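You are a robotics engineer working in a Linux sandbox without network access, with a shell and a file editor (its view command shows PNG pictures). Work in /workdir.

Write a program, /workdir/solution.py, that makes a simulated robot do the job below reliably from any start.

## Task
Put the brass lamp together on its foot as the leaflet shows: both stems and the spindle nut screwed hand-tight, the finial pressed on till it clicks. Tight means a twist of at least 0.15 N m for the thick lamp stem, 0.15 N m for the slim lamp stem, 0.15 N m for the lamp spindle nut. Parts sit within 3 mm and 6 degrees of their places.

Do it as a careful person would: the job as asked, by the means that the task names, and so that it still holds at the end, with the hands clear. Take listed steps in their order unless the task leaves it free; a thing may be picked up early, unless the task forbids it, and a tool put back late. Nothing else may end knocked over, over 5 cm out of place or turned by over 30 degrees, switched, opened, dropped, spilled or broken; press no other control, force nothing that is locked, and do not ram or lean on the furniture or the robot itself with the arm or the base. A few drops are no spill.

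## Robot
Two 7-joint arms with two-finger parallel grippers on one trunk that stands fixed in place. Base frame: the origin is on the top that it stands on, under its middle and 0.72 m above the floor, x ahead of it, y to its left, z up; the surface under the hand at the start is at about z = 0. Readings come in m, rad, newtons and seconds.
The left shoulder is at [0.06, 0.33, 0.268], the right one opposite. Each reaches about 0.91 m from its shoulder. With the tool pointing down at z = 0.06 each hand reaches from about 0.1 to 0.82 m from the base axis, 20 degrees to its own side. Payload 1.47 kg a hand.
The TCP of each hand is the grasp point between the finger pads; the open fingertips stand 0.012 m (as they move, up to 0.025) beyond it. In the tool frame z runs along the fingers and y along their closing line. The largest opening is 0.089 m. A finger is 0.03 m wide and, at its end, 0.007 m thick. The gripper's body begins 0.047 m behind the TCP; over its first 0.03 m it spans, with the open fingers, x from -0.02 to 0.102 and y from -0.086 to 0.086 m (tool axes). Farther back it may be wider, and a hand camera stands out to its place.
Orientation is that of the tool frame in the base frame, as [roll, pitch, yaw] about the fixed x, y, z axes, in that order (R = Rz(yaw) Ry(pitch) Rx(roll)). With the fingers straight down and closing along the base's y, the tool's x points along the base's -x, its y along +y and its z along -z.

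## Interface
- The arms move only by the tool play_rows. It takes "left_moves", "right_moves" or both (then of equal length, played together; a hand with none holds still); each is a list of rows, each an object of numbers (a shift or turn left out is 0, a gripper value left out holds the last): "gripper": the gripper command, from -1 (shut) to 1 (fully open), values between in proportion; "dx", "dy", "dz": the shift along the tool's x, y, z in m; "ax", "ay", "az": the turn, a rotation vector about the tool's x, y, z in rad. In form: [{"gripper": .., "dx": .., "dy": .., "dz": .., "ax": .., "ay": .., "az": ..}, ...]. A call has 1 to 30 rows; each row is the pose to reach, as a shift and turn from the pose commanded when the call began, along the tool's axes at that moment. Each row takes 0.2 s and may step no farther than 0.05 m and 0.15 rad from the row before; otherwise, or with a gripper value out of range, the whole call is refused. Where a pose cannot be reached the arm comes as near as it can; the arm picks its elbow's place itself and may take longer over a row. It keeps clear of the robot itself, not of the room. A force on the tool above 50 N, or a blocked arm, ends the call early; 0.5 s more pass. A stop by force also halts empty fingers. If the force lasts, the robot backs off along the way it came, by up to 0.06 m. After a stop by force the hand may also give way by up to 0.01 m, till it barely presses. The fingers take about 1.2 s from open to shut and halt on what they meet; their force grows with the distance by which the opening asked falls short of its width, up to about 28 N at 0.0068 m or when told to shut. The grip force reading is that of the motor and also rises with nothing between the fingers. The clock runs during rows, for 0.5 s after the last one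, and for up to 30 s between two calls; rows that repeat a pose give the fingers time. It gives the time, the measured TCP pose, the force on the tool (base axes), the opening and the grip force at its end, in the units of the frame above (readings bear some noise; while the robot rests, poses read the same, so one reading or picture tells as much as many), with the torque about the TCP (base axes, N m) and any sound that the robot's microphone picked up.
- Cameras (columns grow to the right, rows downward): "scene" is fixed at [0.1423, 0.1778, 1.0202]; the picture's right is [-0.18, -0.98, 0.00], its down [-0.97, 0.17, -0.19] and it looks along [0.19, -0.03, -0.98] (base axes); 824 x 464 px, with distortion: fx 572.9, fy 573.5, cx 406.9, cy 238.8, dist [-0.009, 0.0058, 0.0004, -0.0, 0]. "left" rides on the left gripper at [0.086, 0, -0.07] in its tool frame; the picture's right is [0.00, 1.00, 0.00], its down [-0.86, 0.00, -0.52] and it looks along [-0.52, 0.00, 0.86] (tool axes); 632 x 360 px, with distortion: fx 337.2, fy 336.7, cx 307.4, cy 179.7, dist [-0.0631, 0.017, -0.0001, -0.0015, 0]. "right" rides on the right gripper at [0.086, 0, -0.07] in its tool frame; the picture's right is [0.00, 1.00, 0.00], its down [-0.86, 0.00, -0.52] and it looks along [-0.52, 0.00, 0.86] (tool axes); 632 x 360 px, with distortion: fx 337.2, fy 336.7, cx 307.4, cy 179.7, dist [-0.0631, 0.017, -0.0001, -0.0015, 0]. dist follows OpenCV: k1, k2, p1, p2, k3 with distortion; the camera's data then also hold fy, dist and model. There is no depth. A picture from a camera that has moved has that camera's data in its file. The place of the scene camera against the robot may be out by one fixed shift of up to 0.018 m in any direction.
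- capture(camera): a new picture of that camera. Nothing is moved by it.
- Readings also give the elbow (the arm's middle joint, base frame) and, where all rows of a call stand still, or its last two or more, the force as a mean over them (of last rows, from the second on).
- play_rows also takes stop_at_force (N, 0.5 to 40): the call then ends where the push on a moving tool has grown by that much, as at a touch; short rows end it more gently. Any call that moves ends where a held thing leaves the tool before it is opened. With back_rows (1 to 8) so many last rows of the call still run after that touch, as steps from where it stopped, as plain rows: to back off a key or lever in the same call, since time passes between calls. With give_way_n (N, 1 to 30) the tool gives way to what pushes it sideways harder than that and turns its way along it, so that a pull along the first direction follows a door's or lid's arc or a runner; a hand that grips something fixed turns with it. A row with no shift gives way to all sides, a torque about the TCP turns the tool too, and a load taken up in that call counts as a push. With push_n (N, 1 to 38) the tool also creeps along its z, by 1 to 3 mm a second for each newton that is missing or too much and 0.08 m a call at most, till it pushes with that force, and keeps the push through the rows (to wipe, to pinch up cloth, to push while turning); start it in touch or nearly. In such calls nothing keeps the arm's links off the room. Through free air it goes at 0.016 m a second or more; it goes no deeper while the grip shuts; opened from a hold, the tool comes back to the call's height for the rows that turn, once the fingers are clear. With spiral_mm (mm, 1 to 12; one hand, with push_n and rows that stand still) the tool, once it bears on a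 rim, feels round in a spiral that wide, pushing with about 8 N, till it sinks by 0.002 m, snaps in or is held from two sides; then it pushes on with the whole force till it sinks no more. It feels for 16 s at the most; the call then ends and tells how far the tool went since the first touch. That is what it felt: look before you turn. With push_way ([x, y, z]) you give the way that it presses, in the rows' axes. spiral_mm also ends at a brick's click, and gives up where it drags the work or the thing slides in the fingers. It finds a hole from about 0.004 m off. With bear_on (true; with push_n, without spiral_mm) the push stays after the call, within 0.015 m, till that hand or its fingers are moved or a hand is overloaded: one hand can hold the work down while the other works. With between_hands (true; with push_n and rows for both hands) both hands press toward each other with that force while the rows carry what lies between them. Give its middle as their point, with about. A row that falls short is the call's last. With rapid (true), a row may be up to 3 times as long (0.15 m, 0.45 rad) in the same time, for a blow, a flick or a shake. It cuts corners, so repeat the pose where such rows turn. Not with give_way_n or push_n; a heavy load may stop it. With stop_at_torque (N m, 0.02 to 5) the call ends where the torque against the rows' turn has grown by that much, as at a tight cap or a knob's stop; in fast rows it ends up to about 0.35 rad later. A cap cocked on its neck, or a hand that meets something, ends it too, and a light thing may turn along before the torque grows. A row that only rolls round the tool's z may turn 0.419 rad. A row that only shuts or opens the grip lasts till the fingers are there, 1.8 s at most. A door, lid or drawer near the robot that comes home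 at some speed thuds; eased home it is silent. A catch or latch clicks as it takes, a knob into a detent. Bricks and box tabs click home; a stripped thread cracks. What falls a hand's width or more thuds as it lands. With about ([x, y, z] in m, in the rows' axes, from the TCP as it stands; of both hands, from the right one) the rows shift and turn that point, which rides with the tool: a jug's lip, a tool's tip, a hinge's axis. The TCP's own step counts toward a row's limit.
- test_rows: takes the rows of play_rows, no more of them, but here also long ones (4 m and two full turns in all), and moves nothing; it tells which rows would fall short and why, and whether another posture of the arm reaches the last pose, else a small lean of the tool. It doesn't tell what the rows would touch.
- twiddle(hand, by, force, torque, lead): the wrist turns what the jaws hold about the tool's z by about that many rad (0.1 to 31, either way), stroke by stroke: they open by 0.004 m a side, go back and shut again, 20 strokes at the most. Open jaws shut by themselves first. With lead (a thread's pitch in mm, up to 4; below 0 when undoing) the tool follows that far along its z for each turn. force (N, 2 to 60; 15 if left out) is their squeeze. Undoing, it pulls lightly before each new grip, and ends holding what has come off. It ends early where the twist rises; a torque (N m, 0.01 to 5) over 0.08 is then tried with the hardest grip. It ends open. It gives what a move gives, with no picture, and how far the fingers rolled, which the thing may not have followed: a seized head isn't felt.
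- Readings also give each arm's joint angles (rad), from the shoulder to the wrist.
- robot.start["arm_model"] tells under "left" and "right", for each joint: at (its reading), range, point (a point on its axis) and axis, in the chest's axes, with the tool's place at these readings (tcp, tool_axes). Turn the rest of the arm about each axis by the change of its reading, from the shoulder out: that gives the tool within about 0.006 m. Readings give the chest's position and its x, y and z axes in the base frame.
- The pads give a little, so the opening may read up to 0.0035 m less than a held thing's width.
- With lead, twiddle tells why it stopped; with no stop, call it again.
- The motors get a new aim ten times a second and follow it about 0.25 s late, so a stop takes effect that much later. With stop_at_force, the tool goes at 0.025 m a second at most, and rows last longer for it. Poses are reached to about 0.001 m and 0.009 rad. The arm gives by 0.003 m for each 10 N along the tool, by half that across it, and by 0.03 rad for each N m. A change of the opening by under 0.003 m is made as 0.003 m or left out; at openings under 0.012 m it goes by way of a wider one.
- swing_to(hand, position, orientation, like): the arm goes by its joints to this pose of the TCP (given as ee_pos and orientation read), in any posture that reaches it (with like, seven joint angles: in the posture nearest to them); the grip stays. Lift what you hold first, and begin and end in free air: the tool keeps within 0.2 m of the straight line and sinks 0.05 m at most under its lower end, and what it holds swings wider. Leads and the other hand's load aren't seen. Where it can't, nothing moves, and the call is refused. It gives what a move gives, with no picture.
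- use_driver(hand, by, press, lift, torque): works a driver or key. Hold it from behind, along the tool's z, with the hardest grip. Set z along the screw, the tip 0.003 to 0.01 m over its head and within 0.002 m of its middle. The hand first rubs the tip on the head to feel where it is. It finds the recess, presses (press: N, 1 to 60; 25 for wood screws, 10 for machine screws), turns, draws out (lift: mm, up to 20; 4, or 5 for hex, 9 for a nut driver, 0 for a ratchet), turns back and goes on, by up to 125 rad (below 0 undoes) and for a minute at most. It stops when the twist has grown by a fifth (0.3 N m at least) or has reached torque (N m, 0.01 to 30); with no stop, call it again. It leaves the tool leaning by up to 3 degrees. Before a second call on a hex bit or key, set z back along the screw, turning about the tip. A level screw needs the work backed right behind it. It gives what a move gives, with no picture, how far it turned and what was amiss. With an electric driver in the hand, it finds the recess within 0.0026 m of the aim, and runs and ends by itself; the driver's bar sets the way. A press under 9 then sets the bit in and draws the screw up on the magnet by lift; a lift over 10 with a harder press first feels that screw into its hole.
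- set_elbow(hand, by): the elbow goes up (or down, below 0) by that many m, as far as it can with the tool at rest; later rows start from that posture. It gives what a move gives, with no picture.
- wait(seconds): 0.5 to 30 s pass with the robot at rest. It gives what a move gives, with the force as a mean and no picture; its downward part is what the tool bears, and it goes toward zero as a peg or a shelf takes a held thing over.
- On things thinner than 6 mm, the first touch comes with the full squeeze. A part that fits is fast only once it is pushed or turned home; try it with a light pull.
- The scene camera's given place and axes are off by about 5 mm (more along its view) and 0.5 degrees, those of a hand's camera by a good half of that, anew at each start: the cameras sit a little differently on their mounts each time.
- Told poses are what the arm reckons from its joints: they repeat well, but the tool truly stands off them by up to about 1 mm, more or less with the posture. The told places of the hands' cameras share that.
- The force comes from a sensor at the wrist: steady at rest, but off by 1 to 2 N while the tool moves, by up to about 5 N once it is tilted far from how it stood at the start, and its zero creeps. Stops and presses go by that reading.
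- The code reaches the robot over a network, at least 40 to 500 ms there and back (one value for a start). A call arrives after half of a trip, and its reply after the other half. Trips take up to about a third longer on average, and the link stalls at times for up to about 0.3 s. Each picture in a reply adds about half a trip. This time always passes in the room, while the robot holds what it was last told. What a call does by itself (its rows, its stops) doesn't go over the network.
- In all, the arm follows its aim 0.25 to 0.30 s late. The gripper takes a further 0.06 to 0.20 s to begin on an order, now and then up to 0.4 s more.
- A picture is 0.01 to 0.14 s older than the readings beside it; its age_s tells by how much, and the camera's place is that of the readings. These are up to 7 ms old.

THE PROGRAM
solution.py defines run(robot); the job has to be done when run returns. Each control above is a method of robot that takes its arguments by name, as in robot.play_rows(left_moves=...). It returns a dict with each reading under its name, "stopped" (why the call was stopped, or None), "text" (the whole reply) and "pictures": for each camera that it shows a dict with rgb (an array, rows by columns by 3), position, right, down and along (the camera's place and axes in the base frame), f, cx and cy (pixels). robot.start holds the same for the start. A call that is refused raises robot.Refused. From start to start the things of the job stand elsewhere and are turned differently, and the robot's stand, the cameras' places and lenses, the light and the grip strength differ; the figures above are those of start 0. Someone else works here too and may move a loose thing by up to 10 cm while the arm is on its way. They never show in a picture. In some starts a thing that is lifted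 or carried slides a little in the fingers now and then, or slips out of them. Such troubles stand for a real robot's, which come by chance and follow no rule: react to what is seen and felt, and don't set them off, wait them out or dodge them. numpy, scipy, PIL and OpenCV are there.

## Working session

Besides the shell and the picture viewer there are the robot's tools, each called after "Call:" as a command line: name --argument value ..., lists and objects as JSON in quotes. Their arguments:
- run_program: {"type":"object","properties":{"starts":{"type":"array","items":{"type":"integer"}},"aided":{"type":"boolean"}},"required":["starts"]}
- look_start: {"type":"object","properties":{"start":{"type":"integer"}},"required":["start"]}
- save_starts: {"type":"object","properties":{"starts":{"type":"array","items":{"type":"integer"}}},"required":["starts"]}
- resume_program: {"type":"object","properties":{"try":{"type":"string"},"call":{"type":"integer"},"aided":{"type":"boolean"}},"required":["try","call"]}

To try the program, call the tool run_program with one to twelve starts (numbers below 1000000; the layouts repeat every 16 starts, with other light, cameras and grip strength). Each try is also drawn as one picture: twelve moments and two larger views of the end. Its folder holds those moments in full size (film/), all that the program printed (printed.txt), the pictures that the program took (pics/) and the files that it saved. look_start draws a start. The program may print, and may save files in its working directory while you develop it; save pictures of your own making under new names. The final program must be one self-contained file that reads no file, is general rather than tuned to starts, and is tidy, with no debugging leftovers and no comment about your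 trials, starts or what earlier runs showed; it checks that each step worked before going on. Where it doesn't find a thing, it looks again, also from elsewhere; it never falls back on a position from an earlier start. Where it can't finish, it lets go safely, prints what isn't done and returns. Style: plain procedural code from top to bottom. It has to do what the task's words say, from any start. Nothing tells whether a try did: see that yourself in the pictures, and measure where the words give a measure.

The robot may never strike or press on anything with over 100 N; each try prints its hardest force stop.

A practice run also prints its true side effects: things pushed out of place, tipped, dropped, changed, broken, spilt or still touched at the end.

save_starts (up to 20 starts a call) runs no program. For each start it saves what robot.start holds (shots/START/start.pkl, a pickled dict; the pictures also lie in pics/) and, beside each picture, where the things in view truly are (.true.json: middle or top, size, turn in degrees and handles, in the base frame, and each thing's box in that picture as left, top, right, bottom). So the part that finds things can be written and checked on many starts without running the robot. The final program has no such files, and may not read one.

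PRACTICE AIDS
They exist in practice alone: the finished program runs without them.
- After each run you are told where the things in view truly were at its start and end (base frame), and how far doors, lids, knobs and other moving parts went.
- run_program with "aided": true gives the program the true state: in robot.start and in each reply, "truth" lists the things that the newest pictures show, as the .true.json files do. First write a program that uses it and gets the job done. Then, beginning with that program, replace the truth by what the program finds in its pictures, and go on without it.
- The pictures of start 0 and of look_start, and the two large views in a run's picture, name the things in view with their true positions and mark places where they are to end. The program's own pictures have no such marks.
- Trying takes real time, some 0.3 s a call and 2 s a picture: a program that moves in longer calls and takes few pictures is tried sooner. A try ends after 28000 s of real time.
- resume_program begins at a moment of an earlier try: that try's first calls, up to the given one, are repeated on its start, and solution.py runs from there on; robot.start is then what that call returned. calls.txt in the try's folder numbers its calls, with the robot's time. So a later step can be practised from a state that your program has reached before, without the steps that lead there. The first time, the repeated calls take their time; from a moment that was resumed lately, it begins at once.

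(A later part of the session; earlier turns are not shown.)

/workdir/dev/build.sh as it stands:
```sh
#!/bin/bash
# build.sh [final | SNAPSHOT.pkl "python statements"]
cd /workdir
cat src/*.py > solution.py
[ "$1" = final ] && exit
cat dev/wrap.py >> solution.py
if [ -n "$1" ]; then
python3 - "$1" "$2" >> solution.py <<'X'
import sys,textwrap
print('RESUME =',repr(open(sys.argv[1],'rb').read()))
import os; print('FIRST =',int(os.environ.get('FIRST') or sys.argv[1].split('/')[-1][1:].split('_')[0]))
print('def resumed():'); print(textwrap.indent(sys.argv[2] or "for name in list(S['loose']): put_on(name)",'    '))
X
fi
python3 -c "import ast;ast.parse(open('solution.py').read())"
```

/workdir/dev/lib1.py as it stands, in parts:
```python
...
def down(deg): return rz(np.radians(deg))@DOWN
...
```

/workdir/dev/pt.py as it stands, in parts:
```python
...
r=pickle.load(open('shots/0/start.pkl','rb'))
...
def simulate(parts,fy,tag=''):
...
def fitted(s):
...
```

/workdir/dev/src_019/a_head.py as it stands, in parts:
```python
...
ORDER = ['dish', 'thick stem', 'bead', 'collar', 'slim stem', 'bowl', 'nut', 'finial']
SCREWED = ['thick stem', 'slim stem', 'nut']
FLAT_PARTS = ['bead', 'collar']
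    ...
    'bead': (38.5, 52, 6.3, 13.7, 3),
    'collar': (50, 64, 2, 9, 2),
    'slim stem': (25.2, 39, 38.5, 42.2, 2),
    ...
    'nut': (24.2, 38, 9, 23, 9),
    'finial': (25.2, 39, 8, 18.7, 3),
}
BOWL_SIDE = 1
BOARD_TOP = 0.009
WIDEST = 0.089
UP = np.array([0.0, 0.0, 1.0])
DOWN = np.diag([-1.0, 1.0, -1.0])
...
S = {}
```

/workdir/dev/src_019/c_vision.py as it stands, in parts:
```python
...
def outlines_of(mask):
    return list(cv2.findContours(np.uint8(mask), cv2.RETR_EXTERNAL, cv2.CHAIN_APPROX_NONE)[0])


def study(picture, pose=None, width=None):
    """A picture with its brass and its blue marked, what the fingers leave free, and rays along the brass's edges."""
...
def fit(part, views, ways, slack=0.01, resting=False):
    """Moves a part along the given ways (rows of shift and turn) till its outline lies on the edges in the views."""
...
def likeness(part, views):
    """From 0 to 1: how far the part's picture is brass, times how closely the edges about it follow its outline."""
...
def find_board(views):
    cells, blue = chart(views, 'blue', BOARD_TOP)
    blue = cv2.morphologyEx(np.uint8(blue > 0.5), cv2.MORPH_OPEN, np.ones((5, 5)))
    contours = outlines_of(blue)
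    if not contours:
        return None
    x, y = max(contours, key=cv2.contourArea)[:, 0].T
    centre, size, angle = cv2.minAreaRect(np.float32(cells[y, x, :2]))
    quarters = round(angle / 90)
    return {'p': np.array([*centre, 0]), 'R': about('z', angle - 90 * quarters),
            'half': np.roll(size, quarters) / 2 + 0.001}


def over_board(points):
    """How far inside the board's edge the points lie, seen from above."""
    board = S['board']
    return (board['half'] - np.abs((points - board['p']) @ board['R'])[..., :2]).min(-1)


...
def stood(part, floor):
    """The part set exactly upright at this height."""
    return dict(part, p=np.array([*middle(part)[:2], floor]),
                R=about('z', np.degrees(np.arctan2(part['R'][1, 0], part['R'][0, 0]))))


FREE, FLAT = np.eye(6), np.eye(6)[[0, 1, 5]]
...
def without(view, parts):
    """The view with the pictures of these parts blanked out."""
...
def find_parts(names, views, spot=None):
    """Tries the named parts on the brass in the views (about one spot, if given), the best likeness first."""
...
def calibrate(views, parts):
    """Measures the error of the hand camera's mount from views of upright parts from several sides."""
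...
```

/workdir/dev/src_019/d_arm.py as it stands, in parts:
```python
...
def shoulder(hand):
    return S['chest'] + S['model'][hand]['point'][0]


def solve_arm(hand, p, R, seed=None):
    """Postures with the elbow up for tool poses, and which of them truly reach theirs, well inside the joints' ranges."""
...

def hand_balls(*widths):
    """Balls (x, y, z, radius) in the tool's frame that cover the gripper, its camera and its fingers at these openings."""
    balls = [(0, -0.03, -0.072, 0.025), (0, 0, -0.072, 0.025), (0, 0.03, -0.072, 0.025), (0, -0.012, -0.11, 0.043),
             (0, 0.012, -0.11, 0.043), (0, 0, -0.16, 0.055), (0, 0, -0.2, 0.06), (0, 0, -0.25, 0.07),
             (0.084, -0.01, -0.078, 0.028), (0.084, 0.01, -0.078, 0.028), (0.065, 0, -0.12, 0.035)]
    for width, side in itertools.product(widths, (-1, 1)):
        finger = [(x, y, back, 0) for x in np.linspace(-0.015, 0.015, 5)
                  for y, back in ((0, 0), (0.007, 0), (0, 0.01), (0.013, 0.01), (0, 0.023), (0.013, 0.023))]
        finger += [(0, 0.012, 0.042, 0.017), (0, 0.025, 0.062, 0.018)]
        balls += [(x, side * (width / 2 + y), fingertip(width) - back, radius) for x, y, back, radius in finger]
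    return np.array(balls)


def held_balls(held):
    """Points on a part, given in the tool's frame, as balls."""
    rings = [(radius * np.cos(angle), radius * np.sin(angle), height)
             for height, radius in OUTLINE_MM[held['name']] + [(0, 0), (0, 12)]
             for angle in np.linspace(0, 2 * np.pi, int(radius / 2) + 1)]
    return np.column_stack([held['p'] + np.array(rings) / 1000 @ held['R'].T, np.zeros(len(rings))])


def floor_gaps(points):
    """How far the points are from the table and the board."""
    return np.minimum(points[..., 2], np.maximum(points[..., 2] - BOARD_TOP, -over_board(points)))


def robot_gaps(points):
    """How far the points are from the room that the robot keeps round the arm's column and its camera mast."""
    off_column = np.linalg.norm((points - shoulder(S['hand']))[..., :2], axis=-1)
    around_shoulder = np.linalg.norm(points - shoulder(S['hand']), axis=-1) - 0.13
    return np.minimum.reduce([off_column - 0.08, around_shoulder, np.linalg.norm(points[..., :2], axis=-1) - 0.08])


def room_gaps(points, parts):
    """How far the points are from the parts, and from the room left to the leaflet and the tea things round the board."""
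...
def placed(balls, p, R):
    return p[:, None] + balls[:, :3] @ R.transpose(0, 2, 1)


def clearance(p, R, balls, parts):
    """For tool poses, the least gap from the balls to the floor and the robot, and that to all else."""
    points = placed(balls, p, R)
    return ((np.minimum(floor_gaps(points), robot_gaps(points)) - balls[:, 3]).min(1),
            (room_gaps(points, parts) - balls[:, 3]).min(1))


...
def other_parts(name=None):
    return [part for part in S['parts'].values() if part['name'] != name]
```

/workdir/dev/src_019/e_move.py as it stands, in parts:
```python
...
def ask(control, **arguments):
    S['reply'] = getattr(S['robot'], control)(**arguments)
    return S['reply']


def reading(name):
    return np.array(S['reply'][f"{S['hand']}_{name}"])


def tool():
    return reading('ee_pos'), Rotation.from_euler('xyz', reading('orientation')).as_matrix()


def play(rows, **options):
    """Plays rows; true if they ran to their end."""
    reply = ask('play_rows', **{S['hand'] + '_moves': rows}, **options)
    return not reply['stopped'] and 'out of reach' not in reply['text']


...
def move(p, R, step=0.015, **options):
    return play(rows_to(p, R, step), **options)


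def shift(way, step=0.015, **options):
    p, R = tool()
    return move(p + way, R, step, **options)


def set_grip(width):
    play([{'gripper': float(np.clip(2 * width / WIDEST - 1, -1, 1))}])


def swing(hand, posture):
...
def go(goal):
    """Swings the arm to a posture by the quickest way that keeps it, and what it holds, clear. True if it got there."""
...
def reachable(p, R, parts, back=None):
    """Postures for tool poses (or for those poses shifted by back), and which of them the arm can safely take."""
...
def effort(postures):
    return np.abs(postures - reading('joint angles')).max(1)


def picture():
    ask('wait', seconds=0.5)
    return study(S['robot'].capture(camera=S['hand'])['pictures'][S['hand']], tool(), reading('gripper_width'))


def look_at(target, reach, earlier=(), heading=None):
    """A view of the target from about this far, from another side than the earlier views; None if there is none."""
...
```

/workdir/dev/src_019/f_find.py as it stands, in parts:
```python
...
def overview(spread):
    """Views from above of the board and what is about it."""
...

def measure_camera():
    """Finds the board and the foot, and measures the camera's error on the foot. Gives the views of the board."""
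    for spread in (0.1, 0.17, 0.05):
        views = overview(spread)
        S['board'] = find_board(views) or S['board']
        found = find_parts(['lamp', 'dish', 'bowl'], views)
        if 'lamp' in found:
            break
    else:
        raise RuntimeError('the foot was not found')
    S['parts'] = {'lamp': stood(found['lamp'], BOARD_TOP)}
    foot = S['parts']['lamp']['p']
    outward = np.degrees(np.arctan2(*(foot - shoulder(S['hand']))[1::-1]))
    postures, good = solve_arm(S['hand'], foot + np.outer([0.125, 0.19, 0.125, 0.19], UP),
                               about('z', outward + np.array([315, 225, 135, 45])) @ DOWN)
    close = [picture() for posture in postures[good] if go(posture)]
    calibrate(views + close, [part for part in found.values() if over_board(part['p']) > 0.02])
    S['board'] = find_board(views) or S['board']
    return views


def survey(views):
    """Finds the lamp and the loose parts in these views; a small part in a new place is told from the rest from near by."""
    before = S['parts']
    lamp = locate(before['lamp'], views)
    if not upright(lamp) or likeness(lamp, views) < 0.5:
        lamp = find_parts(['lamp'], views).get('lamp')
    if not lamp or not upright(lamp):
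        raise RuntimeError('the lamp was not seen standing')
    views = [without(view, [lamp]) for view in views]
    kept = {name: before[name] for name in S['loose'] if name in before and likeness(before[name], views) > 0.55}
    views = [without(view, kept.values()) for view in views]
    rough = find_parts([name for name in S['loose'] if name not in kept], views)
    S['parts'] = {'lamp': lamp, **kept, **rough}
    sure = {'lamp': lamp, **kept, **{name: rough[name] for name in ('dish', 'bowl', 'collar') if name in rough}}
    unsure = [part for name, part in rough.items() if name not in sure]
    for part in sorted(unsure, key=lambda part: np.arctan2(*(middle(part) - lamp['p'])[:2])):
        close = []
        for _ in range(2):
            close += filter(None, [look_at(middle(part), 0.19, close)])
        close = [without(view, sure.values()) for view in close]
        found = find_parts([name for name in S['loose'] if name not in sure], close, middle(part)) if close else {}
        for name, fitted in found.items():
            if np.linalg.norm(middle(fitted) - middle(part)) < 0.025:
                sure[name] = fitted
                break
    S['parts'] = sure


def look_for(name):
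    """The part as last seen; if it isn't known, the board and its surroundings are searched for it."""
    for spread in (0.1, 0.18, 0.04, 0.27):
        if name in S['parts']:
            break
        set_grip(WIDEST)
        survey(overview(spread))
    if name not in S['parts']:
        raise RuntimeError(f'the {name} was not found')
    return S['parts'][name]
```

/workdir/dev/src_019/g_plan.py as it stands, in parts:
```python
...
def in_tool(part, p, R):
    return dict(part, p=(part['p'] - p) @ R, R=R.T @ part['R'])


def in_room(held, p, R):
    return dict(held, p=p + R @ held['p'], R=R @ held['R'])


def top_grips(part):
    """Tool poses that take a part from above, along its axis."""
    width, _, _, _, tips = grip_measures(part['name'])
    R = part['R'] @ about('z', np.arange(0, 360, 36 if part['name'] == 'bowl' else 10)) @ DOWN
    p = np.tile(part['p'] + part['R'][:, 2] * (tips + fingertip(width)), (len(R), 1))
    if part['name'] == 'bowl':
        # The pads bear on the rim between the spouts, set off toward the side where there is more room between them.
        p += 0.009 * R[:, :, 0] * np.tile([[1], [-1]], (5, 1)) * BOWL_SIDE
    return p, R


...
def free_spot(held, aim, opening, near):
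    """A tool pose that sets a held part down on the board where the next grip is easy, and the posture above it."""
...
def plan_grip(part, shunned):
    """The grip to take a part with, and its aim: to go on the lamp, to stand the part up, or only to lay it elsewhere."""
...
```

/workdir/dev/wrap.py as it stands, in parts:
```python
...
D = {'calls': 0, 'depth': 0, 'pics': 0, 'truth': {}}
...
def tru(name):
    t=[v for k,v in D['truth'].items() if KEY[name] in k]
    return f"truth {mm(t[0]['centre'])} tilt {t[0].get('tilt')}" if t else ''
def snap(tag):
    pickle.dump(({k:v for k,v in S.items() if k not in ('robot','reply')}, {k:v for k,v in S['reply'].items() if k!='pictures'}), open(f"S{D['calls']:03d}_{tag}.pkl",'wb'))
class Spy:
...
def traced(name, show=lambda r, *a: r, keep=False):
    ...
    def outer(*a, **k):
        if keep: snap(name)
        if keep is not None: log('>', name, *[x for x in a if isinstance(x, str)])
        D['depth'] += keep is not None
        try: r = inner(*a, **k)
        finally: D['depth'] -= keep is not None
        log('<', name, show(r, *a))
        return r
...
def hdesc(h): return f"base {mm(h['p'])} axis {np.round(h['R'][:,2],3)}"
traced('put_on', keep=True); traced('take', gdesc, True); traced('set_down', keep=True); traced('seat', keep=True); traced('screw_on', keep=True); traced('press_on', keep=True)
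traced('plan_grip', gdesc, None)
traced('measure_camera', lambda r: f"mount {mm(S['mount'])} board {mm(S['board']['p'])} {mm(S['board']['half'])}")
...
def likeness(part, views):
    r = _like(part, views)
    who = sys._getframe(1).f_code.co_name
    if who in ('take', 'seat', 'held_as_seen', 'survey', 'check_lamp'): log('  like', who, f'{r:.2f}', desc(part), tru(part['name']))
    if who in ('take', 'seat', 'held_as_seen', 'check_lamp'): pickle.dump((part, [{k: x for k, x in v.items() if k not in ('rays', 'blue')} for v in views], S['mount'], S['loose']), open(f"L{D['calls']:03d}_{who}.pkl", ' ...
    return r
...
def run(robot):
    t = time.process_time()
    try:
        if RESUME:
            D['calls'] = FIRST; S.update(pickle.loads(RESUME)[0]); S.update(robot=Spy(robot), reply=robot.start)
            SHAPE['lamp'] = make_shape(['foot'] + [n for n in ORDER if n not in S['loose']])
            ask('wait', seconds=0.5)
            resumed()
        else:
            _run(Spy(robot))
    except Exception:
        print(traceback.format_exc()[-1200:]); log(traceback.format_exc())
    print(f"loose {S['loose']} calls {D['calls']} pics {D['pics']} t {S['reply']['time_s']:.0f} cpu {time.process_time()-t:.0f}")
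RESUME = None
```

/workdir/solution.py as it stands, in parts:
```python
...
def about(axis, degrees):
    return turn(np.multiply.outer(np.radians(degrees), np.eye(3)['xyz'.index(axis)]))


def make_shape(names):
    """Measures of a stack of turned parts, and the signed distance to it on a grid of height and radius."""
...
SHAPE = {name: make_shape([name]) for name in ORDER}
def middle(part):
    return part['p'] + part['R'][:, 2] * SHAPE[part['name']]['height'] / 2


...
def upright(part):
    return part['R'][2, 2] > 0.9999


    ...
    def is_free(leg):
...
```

```bash
cd /workdir; python3 - <<'X'
import re
def sub(f,a,b):
    s=open(f).read(); assert s.count(a)==1,(f,a,s.count(a)); open(f,'w').write(s.replace(a,b))
sub('src/a_head.py',"BOWL_SIDE = 1\n","""# How far over their seats these parts rest before they are turned or pressed home.
TRAVEL_MM = {'thick stem': 5.5, 'slim stem': 4.5, 'nut': 6.6, 'finial': 1.5}
PITCH_MM = 1.25
""")
sub('src/a_head.py',"'collar': (50, 64,","'collar': (51, 64,")
sub('src/a_head.py',"'finial': (25.2, 39, 8,","'finial': (26, 40, 8,")
sub('src/g_plan.py'," * BOWL_SIDE","")
sub('src/e_move.py',"""    S['reply'] = getattr(S['robot'], control)(**arguments)
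    return S['reply']
""","""    S['reply'] = getattr(S['robot'], control)(**arguments)
    S['clicked'] |= 'snap' in told('heard') or 'click' in told('heard')
    return S['reply']


def told(name):
    \"\"\"What the last reply says under this name.\"\"\"
    return S['reply']['text'].partition(name + ':')[2].partition('\\n')[0]
""")
sub('src/c_vision.py',"""    contours = outlines_of(blue)
    if not contours:""","""    contours = [contour for contour in outlines_of(blue) if cv2.contourArea(contour) > 2500]
    if not contours:""")
s=open('src/f_find.py').read()
a=s.index('def measure_camera'); b=s.index('def survey')
s=s[:a]+'''def first_sight():
    """The board, roughly. If the first picture doesn't show it, the arms make way and all cameras look."""
    board = find_board([study(S['robot'].start['pictures']['scene'])])
    for hand, camera in itertools.product(('left', 'right'), ('scene', 'left', 'right')):
        if not board:
            swing(hand, rest_posture(hand, 0.15))
            board = find_board([study(S['robot'].capture(camera=camera)['pictures'][camera])])
    if not board:
        raise RuntimeError('the board was not found')
    return board


def measure_camera():
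    """Finds the board and the foot, and measures the camera's error on the foot. Gives the views of the board."""
    for spread in (0.1, 0.17, 0.05, 0.12):
        S['mount'] = np.zeros(6)
        views = overview(spread)
        S['board'] = find_board(views) or S['board']
        found = find_parts(['lamp', 'dish', 'bowl'], views)
        if 'lamp' not in found:
            continue
        foot = S['parts']['lamp'] = stood(found['lamp'], BOARD_TOP)
        outward = np.degrees(np.arctan2(*(foot['p'] - shoulder(S['hand']))[1::-1]))
        postures, good = solve_arm(S['hand'], foot['p'] + np.outer([0.125, 0.19, 0.125, 0.19], UP),
                                   about('z', outward + np.array([315, 225, 135, 45])) @ DOWN)
        close = [picture() for posture in postures[good] if go(posture)]
        calibrate(views + close, [part for part in found.values() if over_board(part['p']) > 0.02])
        foot = fit(foot, views + close, FLAT[:2])
        if all(likeness(foot, [view]) > 0.5 for view in close):
            S['board'] = find_board(views) or S['board']
            return views
    raise RuntimeError('the foot was not found')


'''+s[b:]
open('src/f_find.py','w').write(s)
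sub('src/d_arm.py','''def hand_balls(''','''def rest_posture(hand, height):
    """A posture with the hand ahead of its shoulder and this much above it."""
    side = np.sign(shoulder(hand)[1])
    p = shoulder(hand) + (0.27, -0.08 * side, height)
    return solve_arm(hand, p[None], (about('z', 180 - 20 * side) @ DOWN)[None])[0][0]


def hand_balls(''')
X
cat > src/h_task.py <<'X'


# ---------------------------------------------------------------- handling the parts

def holding():
    return -0.0055 < reading('gripper_width') - S['grip']['width'] < 0.004


def let_go(back):
    set_grip(S['grip']['opening'])
    S['held'] = None
    shift(-back * tool()[1][:, 2])


def forget(name):
    S['held'] = None
    S['parts'].pop(name, None)


def held_as_seen(view):
    """The held part, fitted to a view of it: it may have slid or tipped between the pads."""
    p, R = tool()
    part = in_room(S['held'], p, R)
    views = [without(view, other_parts())]
    ways = np.array([[*R[:, 0], 0, 0, 0], [*R[:, 2], 0, 0, 0], [0, 0, 0, *R[:, 1]]])
    seen = fit(part, views, ways, [0.003, 0.0007, 0.0007])
    slid = np.linalg.norm(seen['p'] - part['p']) > 0.0015 or seen['R'][:, 2] @ part['R'][:, 2] < 0.999
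    return in_tool(seen, p, R) if likeness(seen, views) > 0.4 and slid else S['held']


def take(name, shunned):
    """Picks a part up and gives the grip that holds it; None if that failed. Grips that failed are added to shunned."""
    part = look_for(name)
    grip = S['grip'] = plan_grip(part, shunned)
    if not grip:
        return forget(name)
    set_grip(grip['opening'])
    if not go(grip['posture']):
        return shunned.append(grip['pose'][1])
    views = [without(picture(), other_parts(name))]
    seen = fit(part, views, FLAT)
    if likeness(seen, views) < 0.45 or np.abs(seen['p'] - part['p']).max() > 0.01:
        return forget(name)

    start = tool()
    held = in_tool(part, *grip['pose'])
    R = seen['R'] @ held['R'].T
    p = seen['p'] - R @ held['p']
    if move(p - 0.045 * R[:, 2], R, stop_at_force=8) and move(p - 0.006 * R[:, 2], R, 0.005, stop_at_force=5):
        # The dish's hub is low, so the fingertips go down till they touch the floor of the dish.
        move(p + 0.003 * R[:, 2] * (name == 'dish'), R, 0.001, stop_at_force=3)
    if np.linalg.norm(tool()[0] - p) < 0.003:
        set_grip(grip['width'] - 0.004)
        set_grip(grip['width'] - 0.008)
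        if holding():
            S['held'] = in_tool(seen, *tool())
            S['held']['p'][1] = held['p'][1]
            del S['parts'][name]
            if shift(0.04 * UP, 0.006, stop_at_force=15) and holding():
                return grip
    shunned.append(R)
    set_grip(grip['opening'])
    forget(name)
    move(*start)
    return None


def set_down():
    """Stands or lays the held part on a free spot of the board, or else back where it was."""
    name, grip = S['held']['name'], S['grip']
    if holding():
        S['held'] = held_as_seen(picture())
        aim = 'lay' if grip['aim'] == 'lay' else 'stand'
        spot = free_spot(S['held'], aim, grip['opening'], reading('joint angles')) or grip
        if go(spot['posture']) and holding():
            p, R = spot['pose']
            move(p + 0.008 * UP, R, 0.005, stop_at_force=4)
    if holding():
        height = placed(held_balls(S['held']), *(value[None] for value in tool()))[0, :, 2].min()
        shift(-(height + 0.003) * UP, 0.001, stop_at_force=3)
    if not holding():
        return forget(name)
    part = in_room(S['held'], *tool())
    S['parts'][name] = stood(part, BOARD_TOP) if part['R'][2, 2] > 0.9 or name in FLAT_PARTS else part
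    return let_go(0.05)


def clear_lamps_reach():
    """Moves away the parts that the hand could hardly get at once the lamp has grown beside them."""
    for k, name in list(enumerate(ORDER))[1:]:
        part, everything = look_for(name), S['parts']
        if np.linalg.norm((middle(part) - everything['lamp']['p'])[:2]) > 0.22:
            continue
        SHAPE['lamp'] = make_shape(['foot'] + ORDER[:k])
        S['parts'] = {key: other for key, other in everything.items() if key not in ORDER[:k]}
        later = (plan_grip(part, []) or {'merit': -9})['merit']
        SHAPE['lamp'] = make_shape(['foot'])
        S['parts'] = everything
        shunned = []
        for _ in range(4):
            if later > 2 or (plan_grip(look_for(name), shunned) or {'merit': -9})['merit'] < later + 1:
                break
            if take(name, shunned):
                set_down()
                break


# ---------------------------------------------------------------- building the lamp

def height_over_seat():
    return in_room(S['held'], *tool())['p'][2] - S['parts']['lamp']['p'][2] - SHAPE['lamp']['shoulder']


def come_beside_lamp():
    """Brings the held part upright beside the lamp's top, where the camera sees both."""
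    lamp, held, shape = S['parts']['lamp'], S['held'], SHAPE['lamp']
    yaw, side = np.reshape(np.meshgrid(np.arange(0, 360, 15), [-0.1, 0.1]), (2, -1))
    R = about('z', yaw) @ held['R'].T
    home = lamp['p'] + shape['shoulder'] * UP - R @ held['p']
    beside = home + (shape['height'] - shape['shoulder'] + 0.025) * UP + side[:, None] * R[:, :, 1]
    postures, good = reachable(home, R, other_parts(), beside - home)
    room = np.min([*clearance(beside, R, np.vstack([hand_balls(WIDEST), held_balls(held)]), other_parts()),
                   *clearance(home, R, hand_balls(WIDEST), other_parts('lamp'))], 0)
    cost = 0.2 * effort(postures) + 2 * np.maximum(np.abs(postures[:, 6]) - 1, 0) - 100 * np.minimum(room, 0.03)
    for k in [k for k in np.argsort(cost) if good[k] and room[k] > 0.005][:3]:
        if holding() and go(postures[k]):
            return holding()
    return False


def sight_lamp():
    """Measures the held part and the lamp in one view. True if both are upright and where they were thought to be."""
    view = picture()
    S['held'] = held_as_seen(view)
    views = [without(view, [in_room(S['held'], *tool())] + other_parts('lamp'))]
    lamp = fit(S['parts']['lamp'], views, FLAT[:2])
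    if likeness(lamp, views) > 0.4:
        S['parts']['lamp'] = lamp
        return S['held']['R'][2, 2] < -0.998
    lamp = find_parts(['lamp'], views).get('lamp')
    if lamp and upright(lamp):
        S['parts']['lamp'] = lamp
    return False


def seat():
    """Feels the held part onto the lamp's stud, as far as it goes by itself. True if it is there."""
    shape, R = SHAPE['lamp'], tool()[1]
    home = S['parts']['lamp']['p'] + shape['shoulder'] * UP - R @ S['held']['p']
    stud = shape['stud'] - shape['shoulder']
    rest = TRAVEL_MM.get(S['held']['name'], 0.5) / 1000 + 0.001
    if not move(home + (stud + 0.025) * UP, R):
        return False
    for offset in 0.0025 * np.array([(0, 0, 0), (1, 0, 0), (-1, 0, 0), (0, 1, 0), (0, -1, 0)]):
        if move(home + offset + (stud + 0.005) * UP, R, 0.005, stop_at_force=4):
            move(home + offset - 0.003 * UP, R, 0.001, stop_at_force=3)
        touch = height_over_seat()
        if holding() and rest < touch < stud + 0.004:
            play([{}], push_n=8, spiral_mm=4)
        if not holding():
            return False
        if height_over_seat() < rest + np.clip(touch - height_over_seat(), 0, 0.0015):
            return True
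        shift((max(stud, touch) + 0.007 - height_over_seat()) * UP, 0.004)
    shift(0.018 * UP)
    return False


def tighten():
    """Turns the part on in small steps, pressing the foot down meanwhile, till the wrist feels it hand-tight."""
    rest = reading('wrist_torque')[2]
    set_grip(0)
    twists = [0]
    for step in range(25):
        play([{'az': 0.03}], push_n=8)
        twists.append(reading('wrist_torque')[2] - rest)
        if min(twists[-2:]) > np.interp(step, [10, 20], [0.24, 0.19]):
            return True
    set_grip(S['grip']['opening'])
    return False


def screw_on():
    """Runs the seated part down its thread. True if it got tight, and not before it was home."""
    rolled = 0
    play([{'az': 0.1 * k} for k in range(1, 7)], push_n=6)
    for _ in range(6):
        ask('twiddle', hand=S['hand'], by=31, force=15, torque=0.05, lead=PITCH_MM)
        rolled += float(told('fingers rolled') or 0)
        stiff = 'rose' in told('stopped')
        if height_over_seat() < 0:
            shift(-height_over_seat() * UP)
        if stiff and tighten():
            return rolled / (2 * np.pi) * PITCH_MM > TRAVEL_MM[S['held']['name']] - 2
    return False


def press_on():
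    """Presses the finial home by its cone, on which the fingers can't slide down. True if it clicked."""
    for _ in range(3):
        if S['clicked']:
            break
        set_grip(S['grip']['opening'])
        shift((0.022 - height_over_seat()) * UP, 0.008)
        rest = reading('contact_force')
        set_grip(0)
        # Each step also gives way sideways, or the bending arm would tip the lamp.
        while not S['clicked'] and (reading('contact_force') - rest)[2] < 45 and height_over_seat() > 0.005:
            if not shift((reading('contact_force') - rest) * (0.00012, 0.00012, 0) - 0.001 * UP):
                break
        for _ in range(2):
            shift((reading('contact_force') - rest) * (0.00012, 0.00012, 0.00028), 0.003)
    return S['clicked']


def put_on(name):
    """Takes a part, standing it up first if need be, and puts it on the lamp for good."""
    shunned = []
    for _ in range(16):
        grip = take(name, shunned)
        S['clicked'] = False
        if grip and grip['aim'] != 'lamp':
            set_down()
        elif grip and come_beside_lamp() and sight_lamp() and seat():
            break
        elif grip:
            set_down()
            forget(name)
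    else:
        raise RuntimeError(f'the {name} could not be put on')
    home = screw_on() if name in SCREWED else press_on() if name == 'finial' else True
    SHAPE['lamp'], before = make_shape(['foot'] + ORDER[:ORDER.index(name) + 1]), SHAPE['lamp']
    let_go(SHAPE['lamp']['height'] - before['shoulder'] + 0.02)
    if not home:
        raise RuntimeError(f'the {name} would not go home')
    S['loose'].remove(name)


def check_lamp():
    views = []
    for _ in range(3):
        views += filter(None, [look_at(middle(S['parts']['lamp']), 0.33, views)])
        lamp = fit(S['parts']['lamp'], views[-1:], FLAT[:2])
        if likeness(lamp, views[-1:]) > 0.4:
            return
    raise RuntimeError('the lamp does not look as in the leaflet')


# ---------------------------------------------------------------- the job

def withdraw():
    if S['held']:
        set_down()
    if S['board'] and not go(rest_posture(S['hand'], 0.15)):
        shift(0.1 * UP, stop_at_force=8)


def run(robot):
    S.update(robot=robot, reply=robot.start, model=robot.start['arm_model'], chest=np.array(robot.start['chest position']),
             mount=np.zeros(6), board=None, parts={}, loose=list(ORDER), held=None, grip=None, clicked=False)
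    SHAPE['lamp'] = make_shape(['foot'])
    try:
        S['board'] = first_sight()
        S['hand'], idle = ('left', 'right') if S['board']['p'][1] > 0 else ('right', 'left')
        swing(idle, rest_posture(idle, 0.07))
        survey(measure_camera())
        clear_lamps_reach()
        for name in ORDER:
            put_on(name)
        check_lamp()
        print('The lamp is together.')
    except (RuntimeError, robot.Refused) as trouble:
        print(f"Not done: {trouble}. Parts not yet on the lamp for good: {', '.join(S['loose']) or 'none'}.")
    withdraw()
X
python3 - <<'X'
s=open('/workdir/dev/wrap.py').read()
s=s.replace("who in ('take', 'seat', 'held_as_seen', 'survey', 'check_lamp')","who in ('take', 'sight_lamp', 'held_as_seen', 'survey', 'check_lamp', 'measure_camera', '<genexpr>') and (who!='<genexpr>' or sys._getframe(2).f_code.co_name=='measure_camera')")
s=s.replace("if who in ('take', 'seat', 'held_as_seen', 'check_lamp'): pickle","if who in ('take', 'sight_lamp', 'held_as_seen', 'check_lamp'): pickle")
s=s.replace("traced('plan_grip', gdesc, None)","traced('plan_grip', gdesc, None); traced('clear_lamps_reach', keep=True); traced('tighten'); traced('withdraw'); traced('sight_lamp', keep=True)")
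s=s.replace("traced('seat', keep=True)","traced('seat', lambda r: f'{r} gap {height_over_seat()*1e3:.1f} ' + tru(S['held']['name']), True)")
s=s.replace("*extra)\n","*([f'h{(in_room(S[\"held\"], r[h+\"_ee_pos\"], Rotation.from_euler(\"xyz\", r[h+\"_orientation\"]).as_matrix())[\"p\"][2] - 0.009 - SHAPE[\"lamp\"][\"shoulder\"])*1e3:.1f}'] if S['held'] and D['depth'] and D.get('on') else []), *extra)\n")
s=s.replace("        if keep: snap(name)\n","        if keep: snap(name)\n        if name in ('seat','take','set_down'): D['on'] = name == 'seat'\n")
s=s.replace("cpu {time.process_time()-t:.0f}\")","cpu {time.process_time()-t:.0f} rss {__import__('resource').getrusage(0).ru_maxrss//1024}\")")
open('/workdir/dev/wrap.py','w').write(s)
X
dev/build.sh; python3 -m pyflakes solution.py 2>&1 | head; /usr/bin/time -v python3 dev/pt.py 14 2>&1 | grep -E "Maximum res|^14"
```

```text
python3.13: No module named pyflakes
```

```bash
cd /workdir; python3 - <<'X'
def sub(f,a,b):
    s=open(f).read(); assert s.count(a)==1,(f,a,s.count(a)); open(f,'w').write(s.replace(a,b))
sub('src/f_find.py','''    if name not in S['parts']:
        raise RuntimeError(f'the {name} was not found')
    return S['parts'][name]''','''    return S['parts'].get(name)''')
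sub('src/h_task.py','''    part = look_for(name)
    grip =''','''    part = look_for(name)
    if not part:
        raise RuntimeError(f'the {name} was not found')
    grip =''')
s=open('src/h_task.py').read()
a=s.index('def clear_lamps_reach'); b=s.index('# ---------------------------------------------------------------- building')
s=s[:a]+'''def grip_merit(name, stage):
    """How well a part can be gripped where it lies, once this many parts are on the lamp."""
    parts, shape = S['parts'], SHAPE['lamp']
    S['parts'] = {key: part for key, part in parts.items() if key not in ORDER[:stage]}
    SHAPE['lamp'] = make_shape(['foot'] + ORDER[:stage])
    grip = plan_grip(parts[name], [])
    S['parts'], SHAPE['lamp'] = parts, shape
    return grip['merit'] if grip else -9


def clear_lamps_reach():
    """Moves away the parts that the hand could hardly get at once the lamp has grown beside them."""
    for stage, name in enumerate(ORDER):
        shunned = []
        for _ in range(3):
            part = look_for(name)
            near = part and np.linalg.norm((middle(part) - S['parts']['lamp']['p'])[:2]) < 0.22
            later = grip_merit(name, stage) if near else np.inf
            if later > 2 or grip_merit(name, 0) < later + 1:
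                break
            if take(name, shunned):
                set_down()


'''+s[b:]
open('src/h_task.py','w').write(s)
sub('src/h_task.py','''        while not S['clicked'] and (reading('contact_force') - rest)[2] < 45 and height_over_seat() > 0.005:
            if not shift((reading('contact_force') - rest) * (0.00012, 0.00012, 0) - 0.001 * UP):
                break
''','''        for _ in range(30):
            force = reading('contact_force') - rest
            if S['clicked'] or force[2] > 45 or height_over_seat() < 0.008:
                break
            shift(force * (0.00012, 0.00012, 0) - 0.001 * UP)
''')
X
dev/build.sh; cat > dev/mem.py <<'X'
import sys,resource
sys.argv=['x','14']; exec(open('dev/pt.py').read().split("if __name__")[0])
print(resource.getrusage(0).ru_maxrss//1024)
F=fitted(14); simulate(F,0.225,14); print(resource.getrusage(0).ru_maxrss//1024)
X
python3 dev/mem.py; free -m
```

```text
91
14 slim  [161 124  16] az -178 tilt 103 | lay pitch 130 lean 27 roll -0 cam dn merit 4.0 w 25 -> [422 297] | lay pitch 90 lean 0 roll -0 cam dn merit 4.2 w 25 -> [439 307] | stand pitch 72 lean 18 roll -0 cam dn merit 5.1 w 25 -> [417 175] | top 5.7 4s
14 nut   [145 245  13] az -129 tilt 81 NO PLAN 0s
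411
               total        used        free      shared  buff/cache   available
Mem:            3984         402        3534          13         268        3582
Swap:              0           0           0
```

```bash
cd /workdir; python3 - <<'X'
def sub(f,a,b):
    s=open(f).read(); assert s.count(a)==1,(f,a,s.count(a)); open(f,'w').write(s.replace(a,b))
sub('src/d_arm.py','''    points = placed(balls, p, R)
    return ((np.minimum(floor_gaps(points), robot_gaps(points)) - balls[:, 3]).min(1),
            (room_gaps(points, parts) - balls[:, 3]).min(1))
''','''    batches = (placed(balls, p[k:k + 300], R[k:k + 300]) for k in range(0, len(p), 300))
    return np.hstack([[(np.minimum(floor_gaps(points), robot_gaps(points)) - balls[:, 3]).min(1),
                       (room_gaps(points, parts) - balls[:, 3]).min(1)] for points in batches])
''')
X
dev/build.sh; python3 dev/mem.py; cat > dev/lint.py <<'X'
import ast,builtins,sys,symtable
src=open('solution.py').read(); top=symtable.symtable(src,'s','exec'); g={s.get_name() for s in top.get_symbols() if s.is_assigned() or s.is_imported() or s.is_namespace()}
used=set()
def walk(t):
    for s in t.get_symbols():
        if s.is_global() and s.is_referenced():
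            used.add(s.get_name())
            if s.get_name() not in g and not hasattr(builtins,s.get_name()): print('undefined',s.get_name(),t.get_name())
        if t.get_type()=='function' and s.is_local() and not s.is_referenced() and s.get_name() not in('_','.0') and not any(c.lookup(s.get_name()).is_free() for c in t.get_children() if s.get_name() in c.get_identifiers()): print('unused',s.get_name(),t.get_name())
    for c in t.get_children(): walk(c)
walk(top); print('unused globals',g-used)
tree=ast.parse(src); defs={n.name:n.args for n in tree.body if isinstance(n,ast.FunctionDef)}
for n in ast.walk(tree):
    if isinstance(n,ast.Call) and isinstance(n.func,ast.Name) and n.func.id in defs and not any(isinstance(a,ast.Starred) for a in n.args):
        a=defs[n.func.id]; k=len(n.args)+sum(kw.arg in [x.arg for x in a.args] for kw in n.keywords)
        if k<len(a.args)-len(a.defaults) or (k>len(a.args) and not a.vararg): print('args',n.func.id,n.lineno)
print('long',[i+1 for i,l in enumerate(src.split('\n')) if len(l)>120])
X
dev/build.sh final; python3 dev/lint.py; dev/build.sh; python3 -c "
exec(open('solution.py').read())"; rm log.txt
```

```text
91
14 slim  [161 124  16] az -178 tilt 103 | lay pitch 130 lean 27 roll -0 cam dn merit 4.0 w 25 -> [422 297] | lay pitch 90 lean 0 roll -0 cam dn merit 4.2 w 25 -> [439 307] | stand pitch 72 lean 18 roll -0 cam dn merit 5.1 w 25 -> [417 175] | top 5.7 4s
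14 nut   [145 245  13] az -129 tilt 81 NO PLAN 0s
166
unused side study
unused tip study
unused circle without
unused views calibrate
unused trials gaps
unused width hand_balls
unused side hand_balls
unused parts clearance
unused name other_parts
unused good look_at
unused good rank_grips
unused opening free_spot
unused column free_spot
unused good come_beside_lamp
unused globals {'run'}
long [323, 417, 433, 448, 481, 693, 734, 846, 859, 1135]
```

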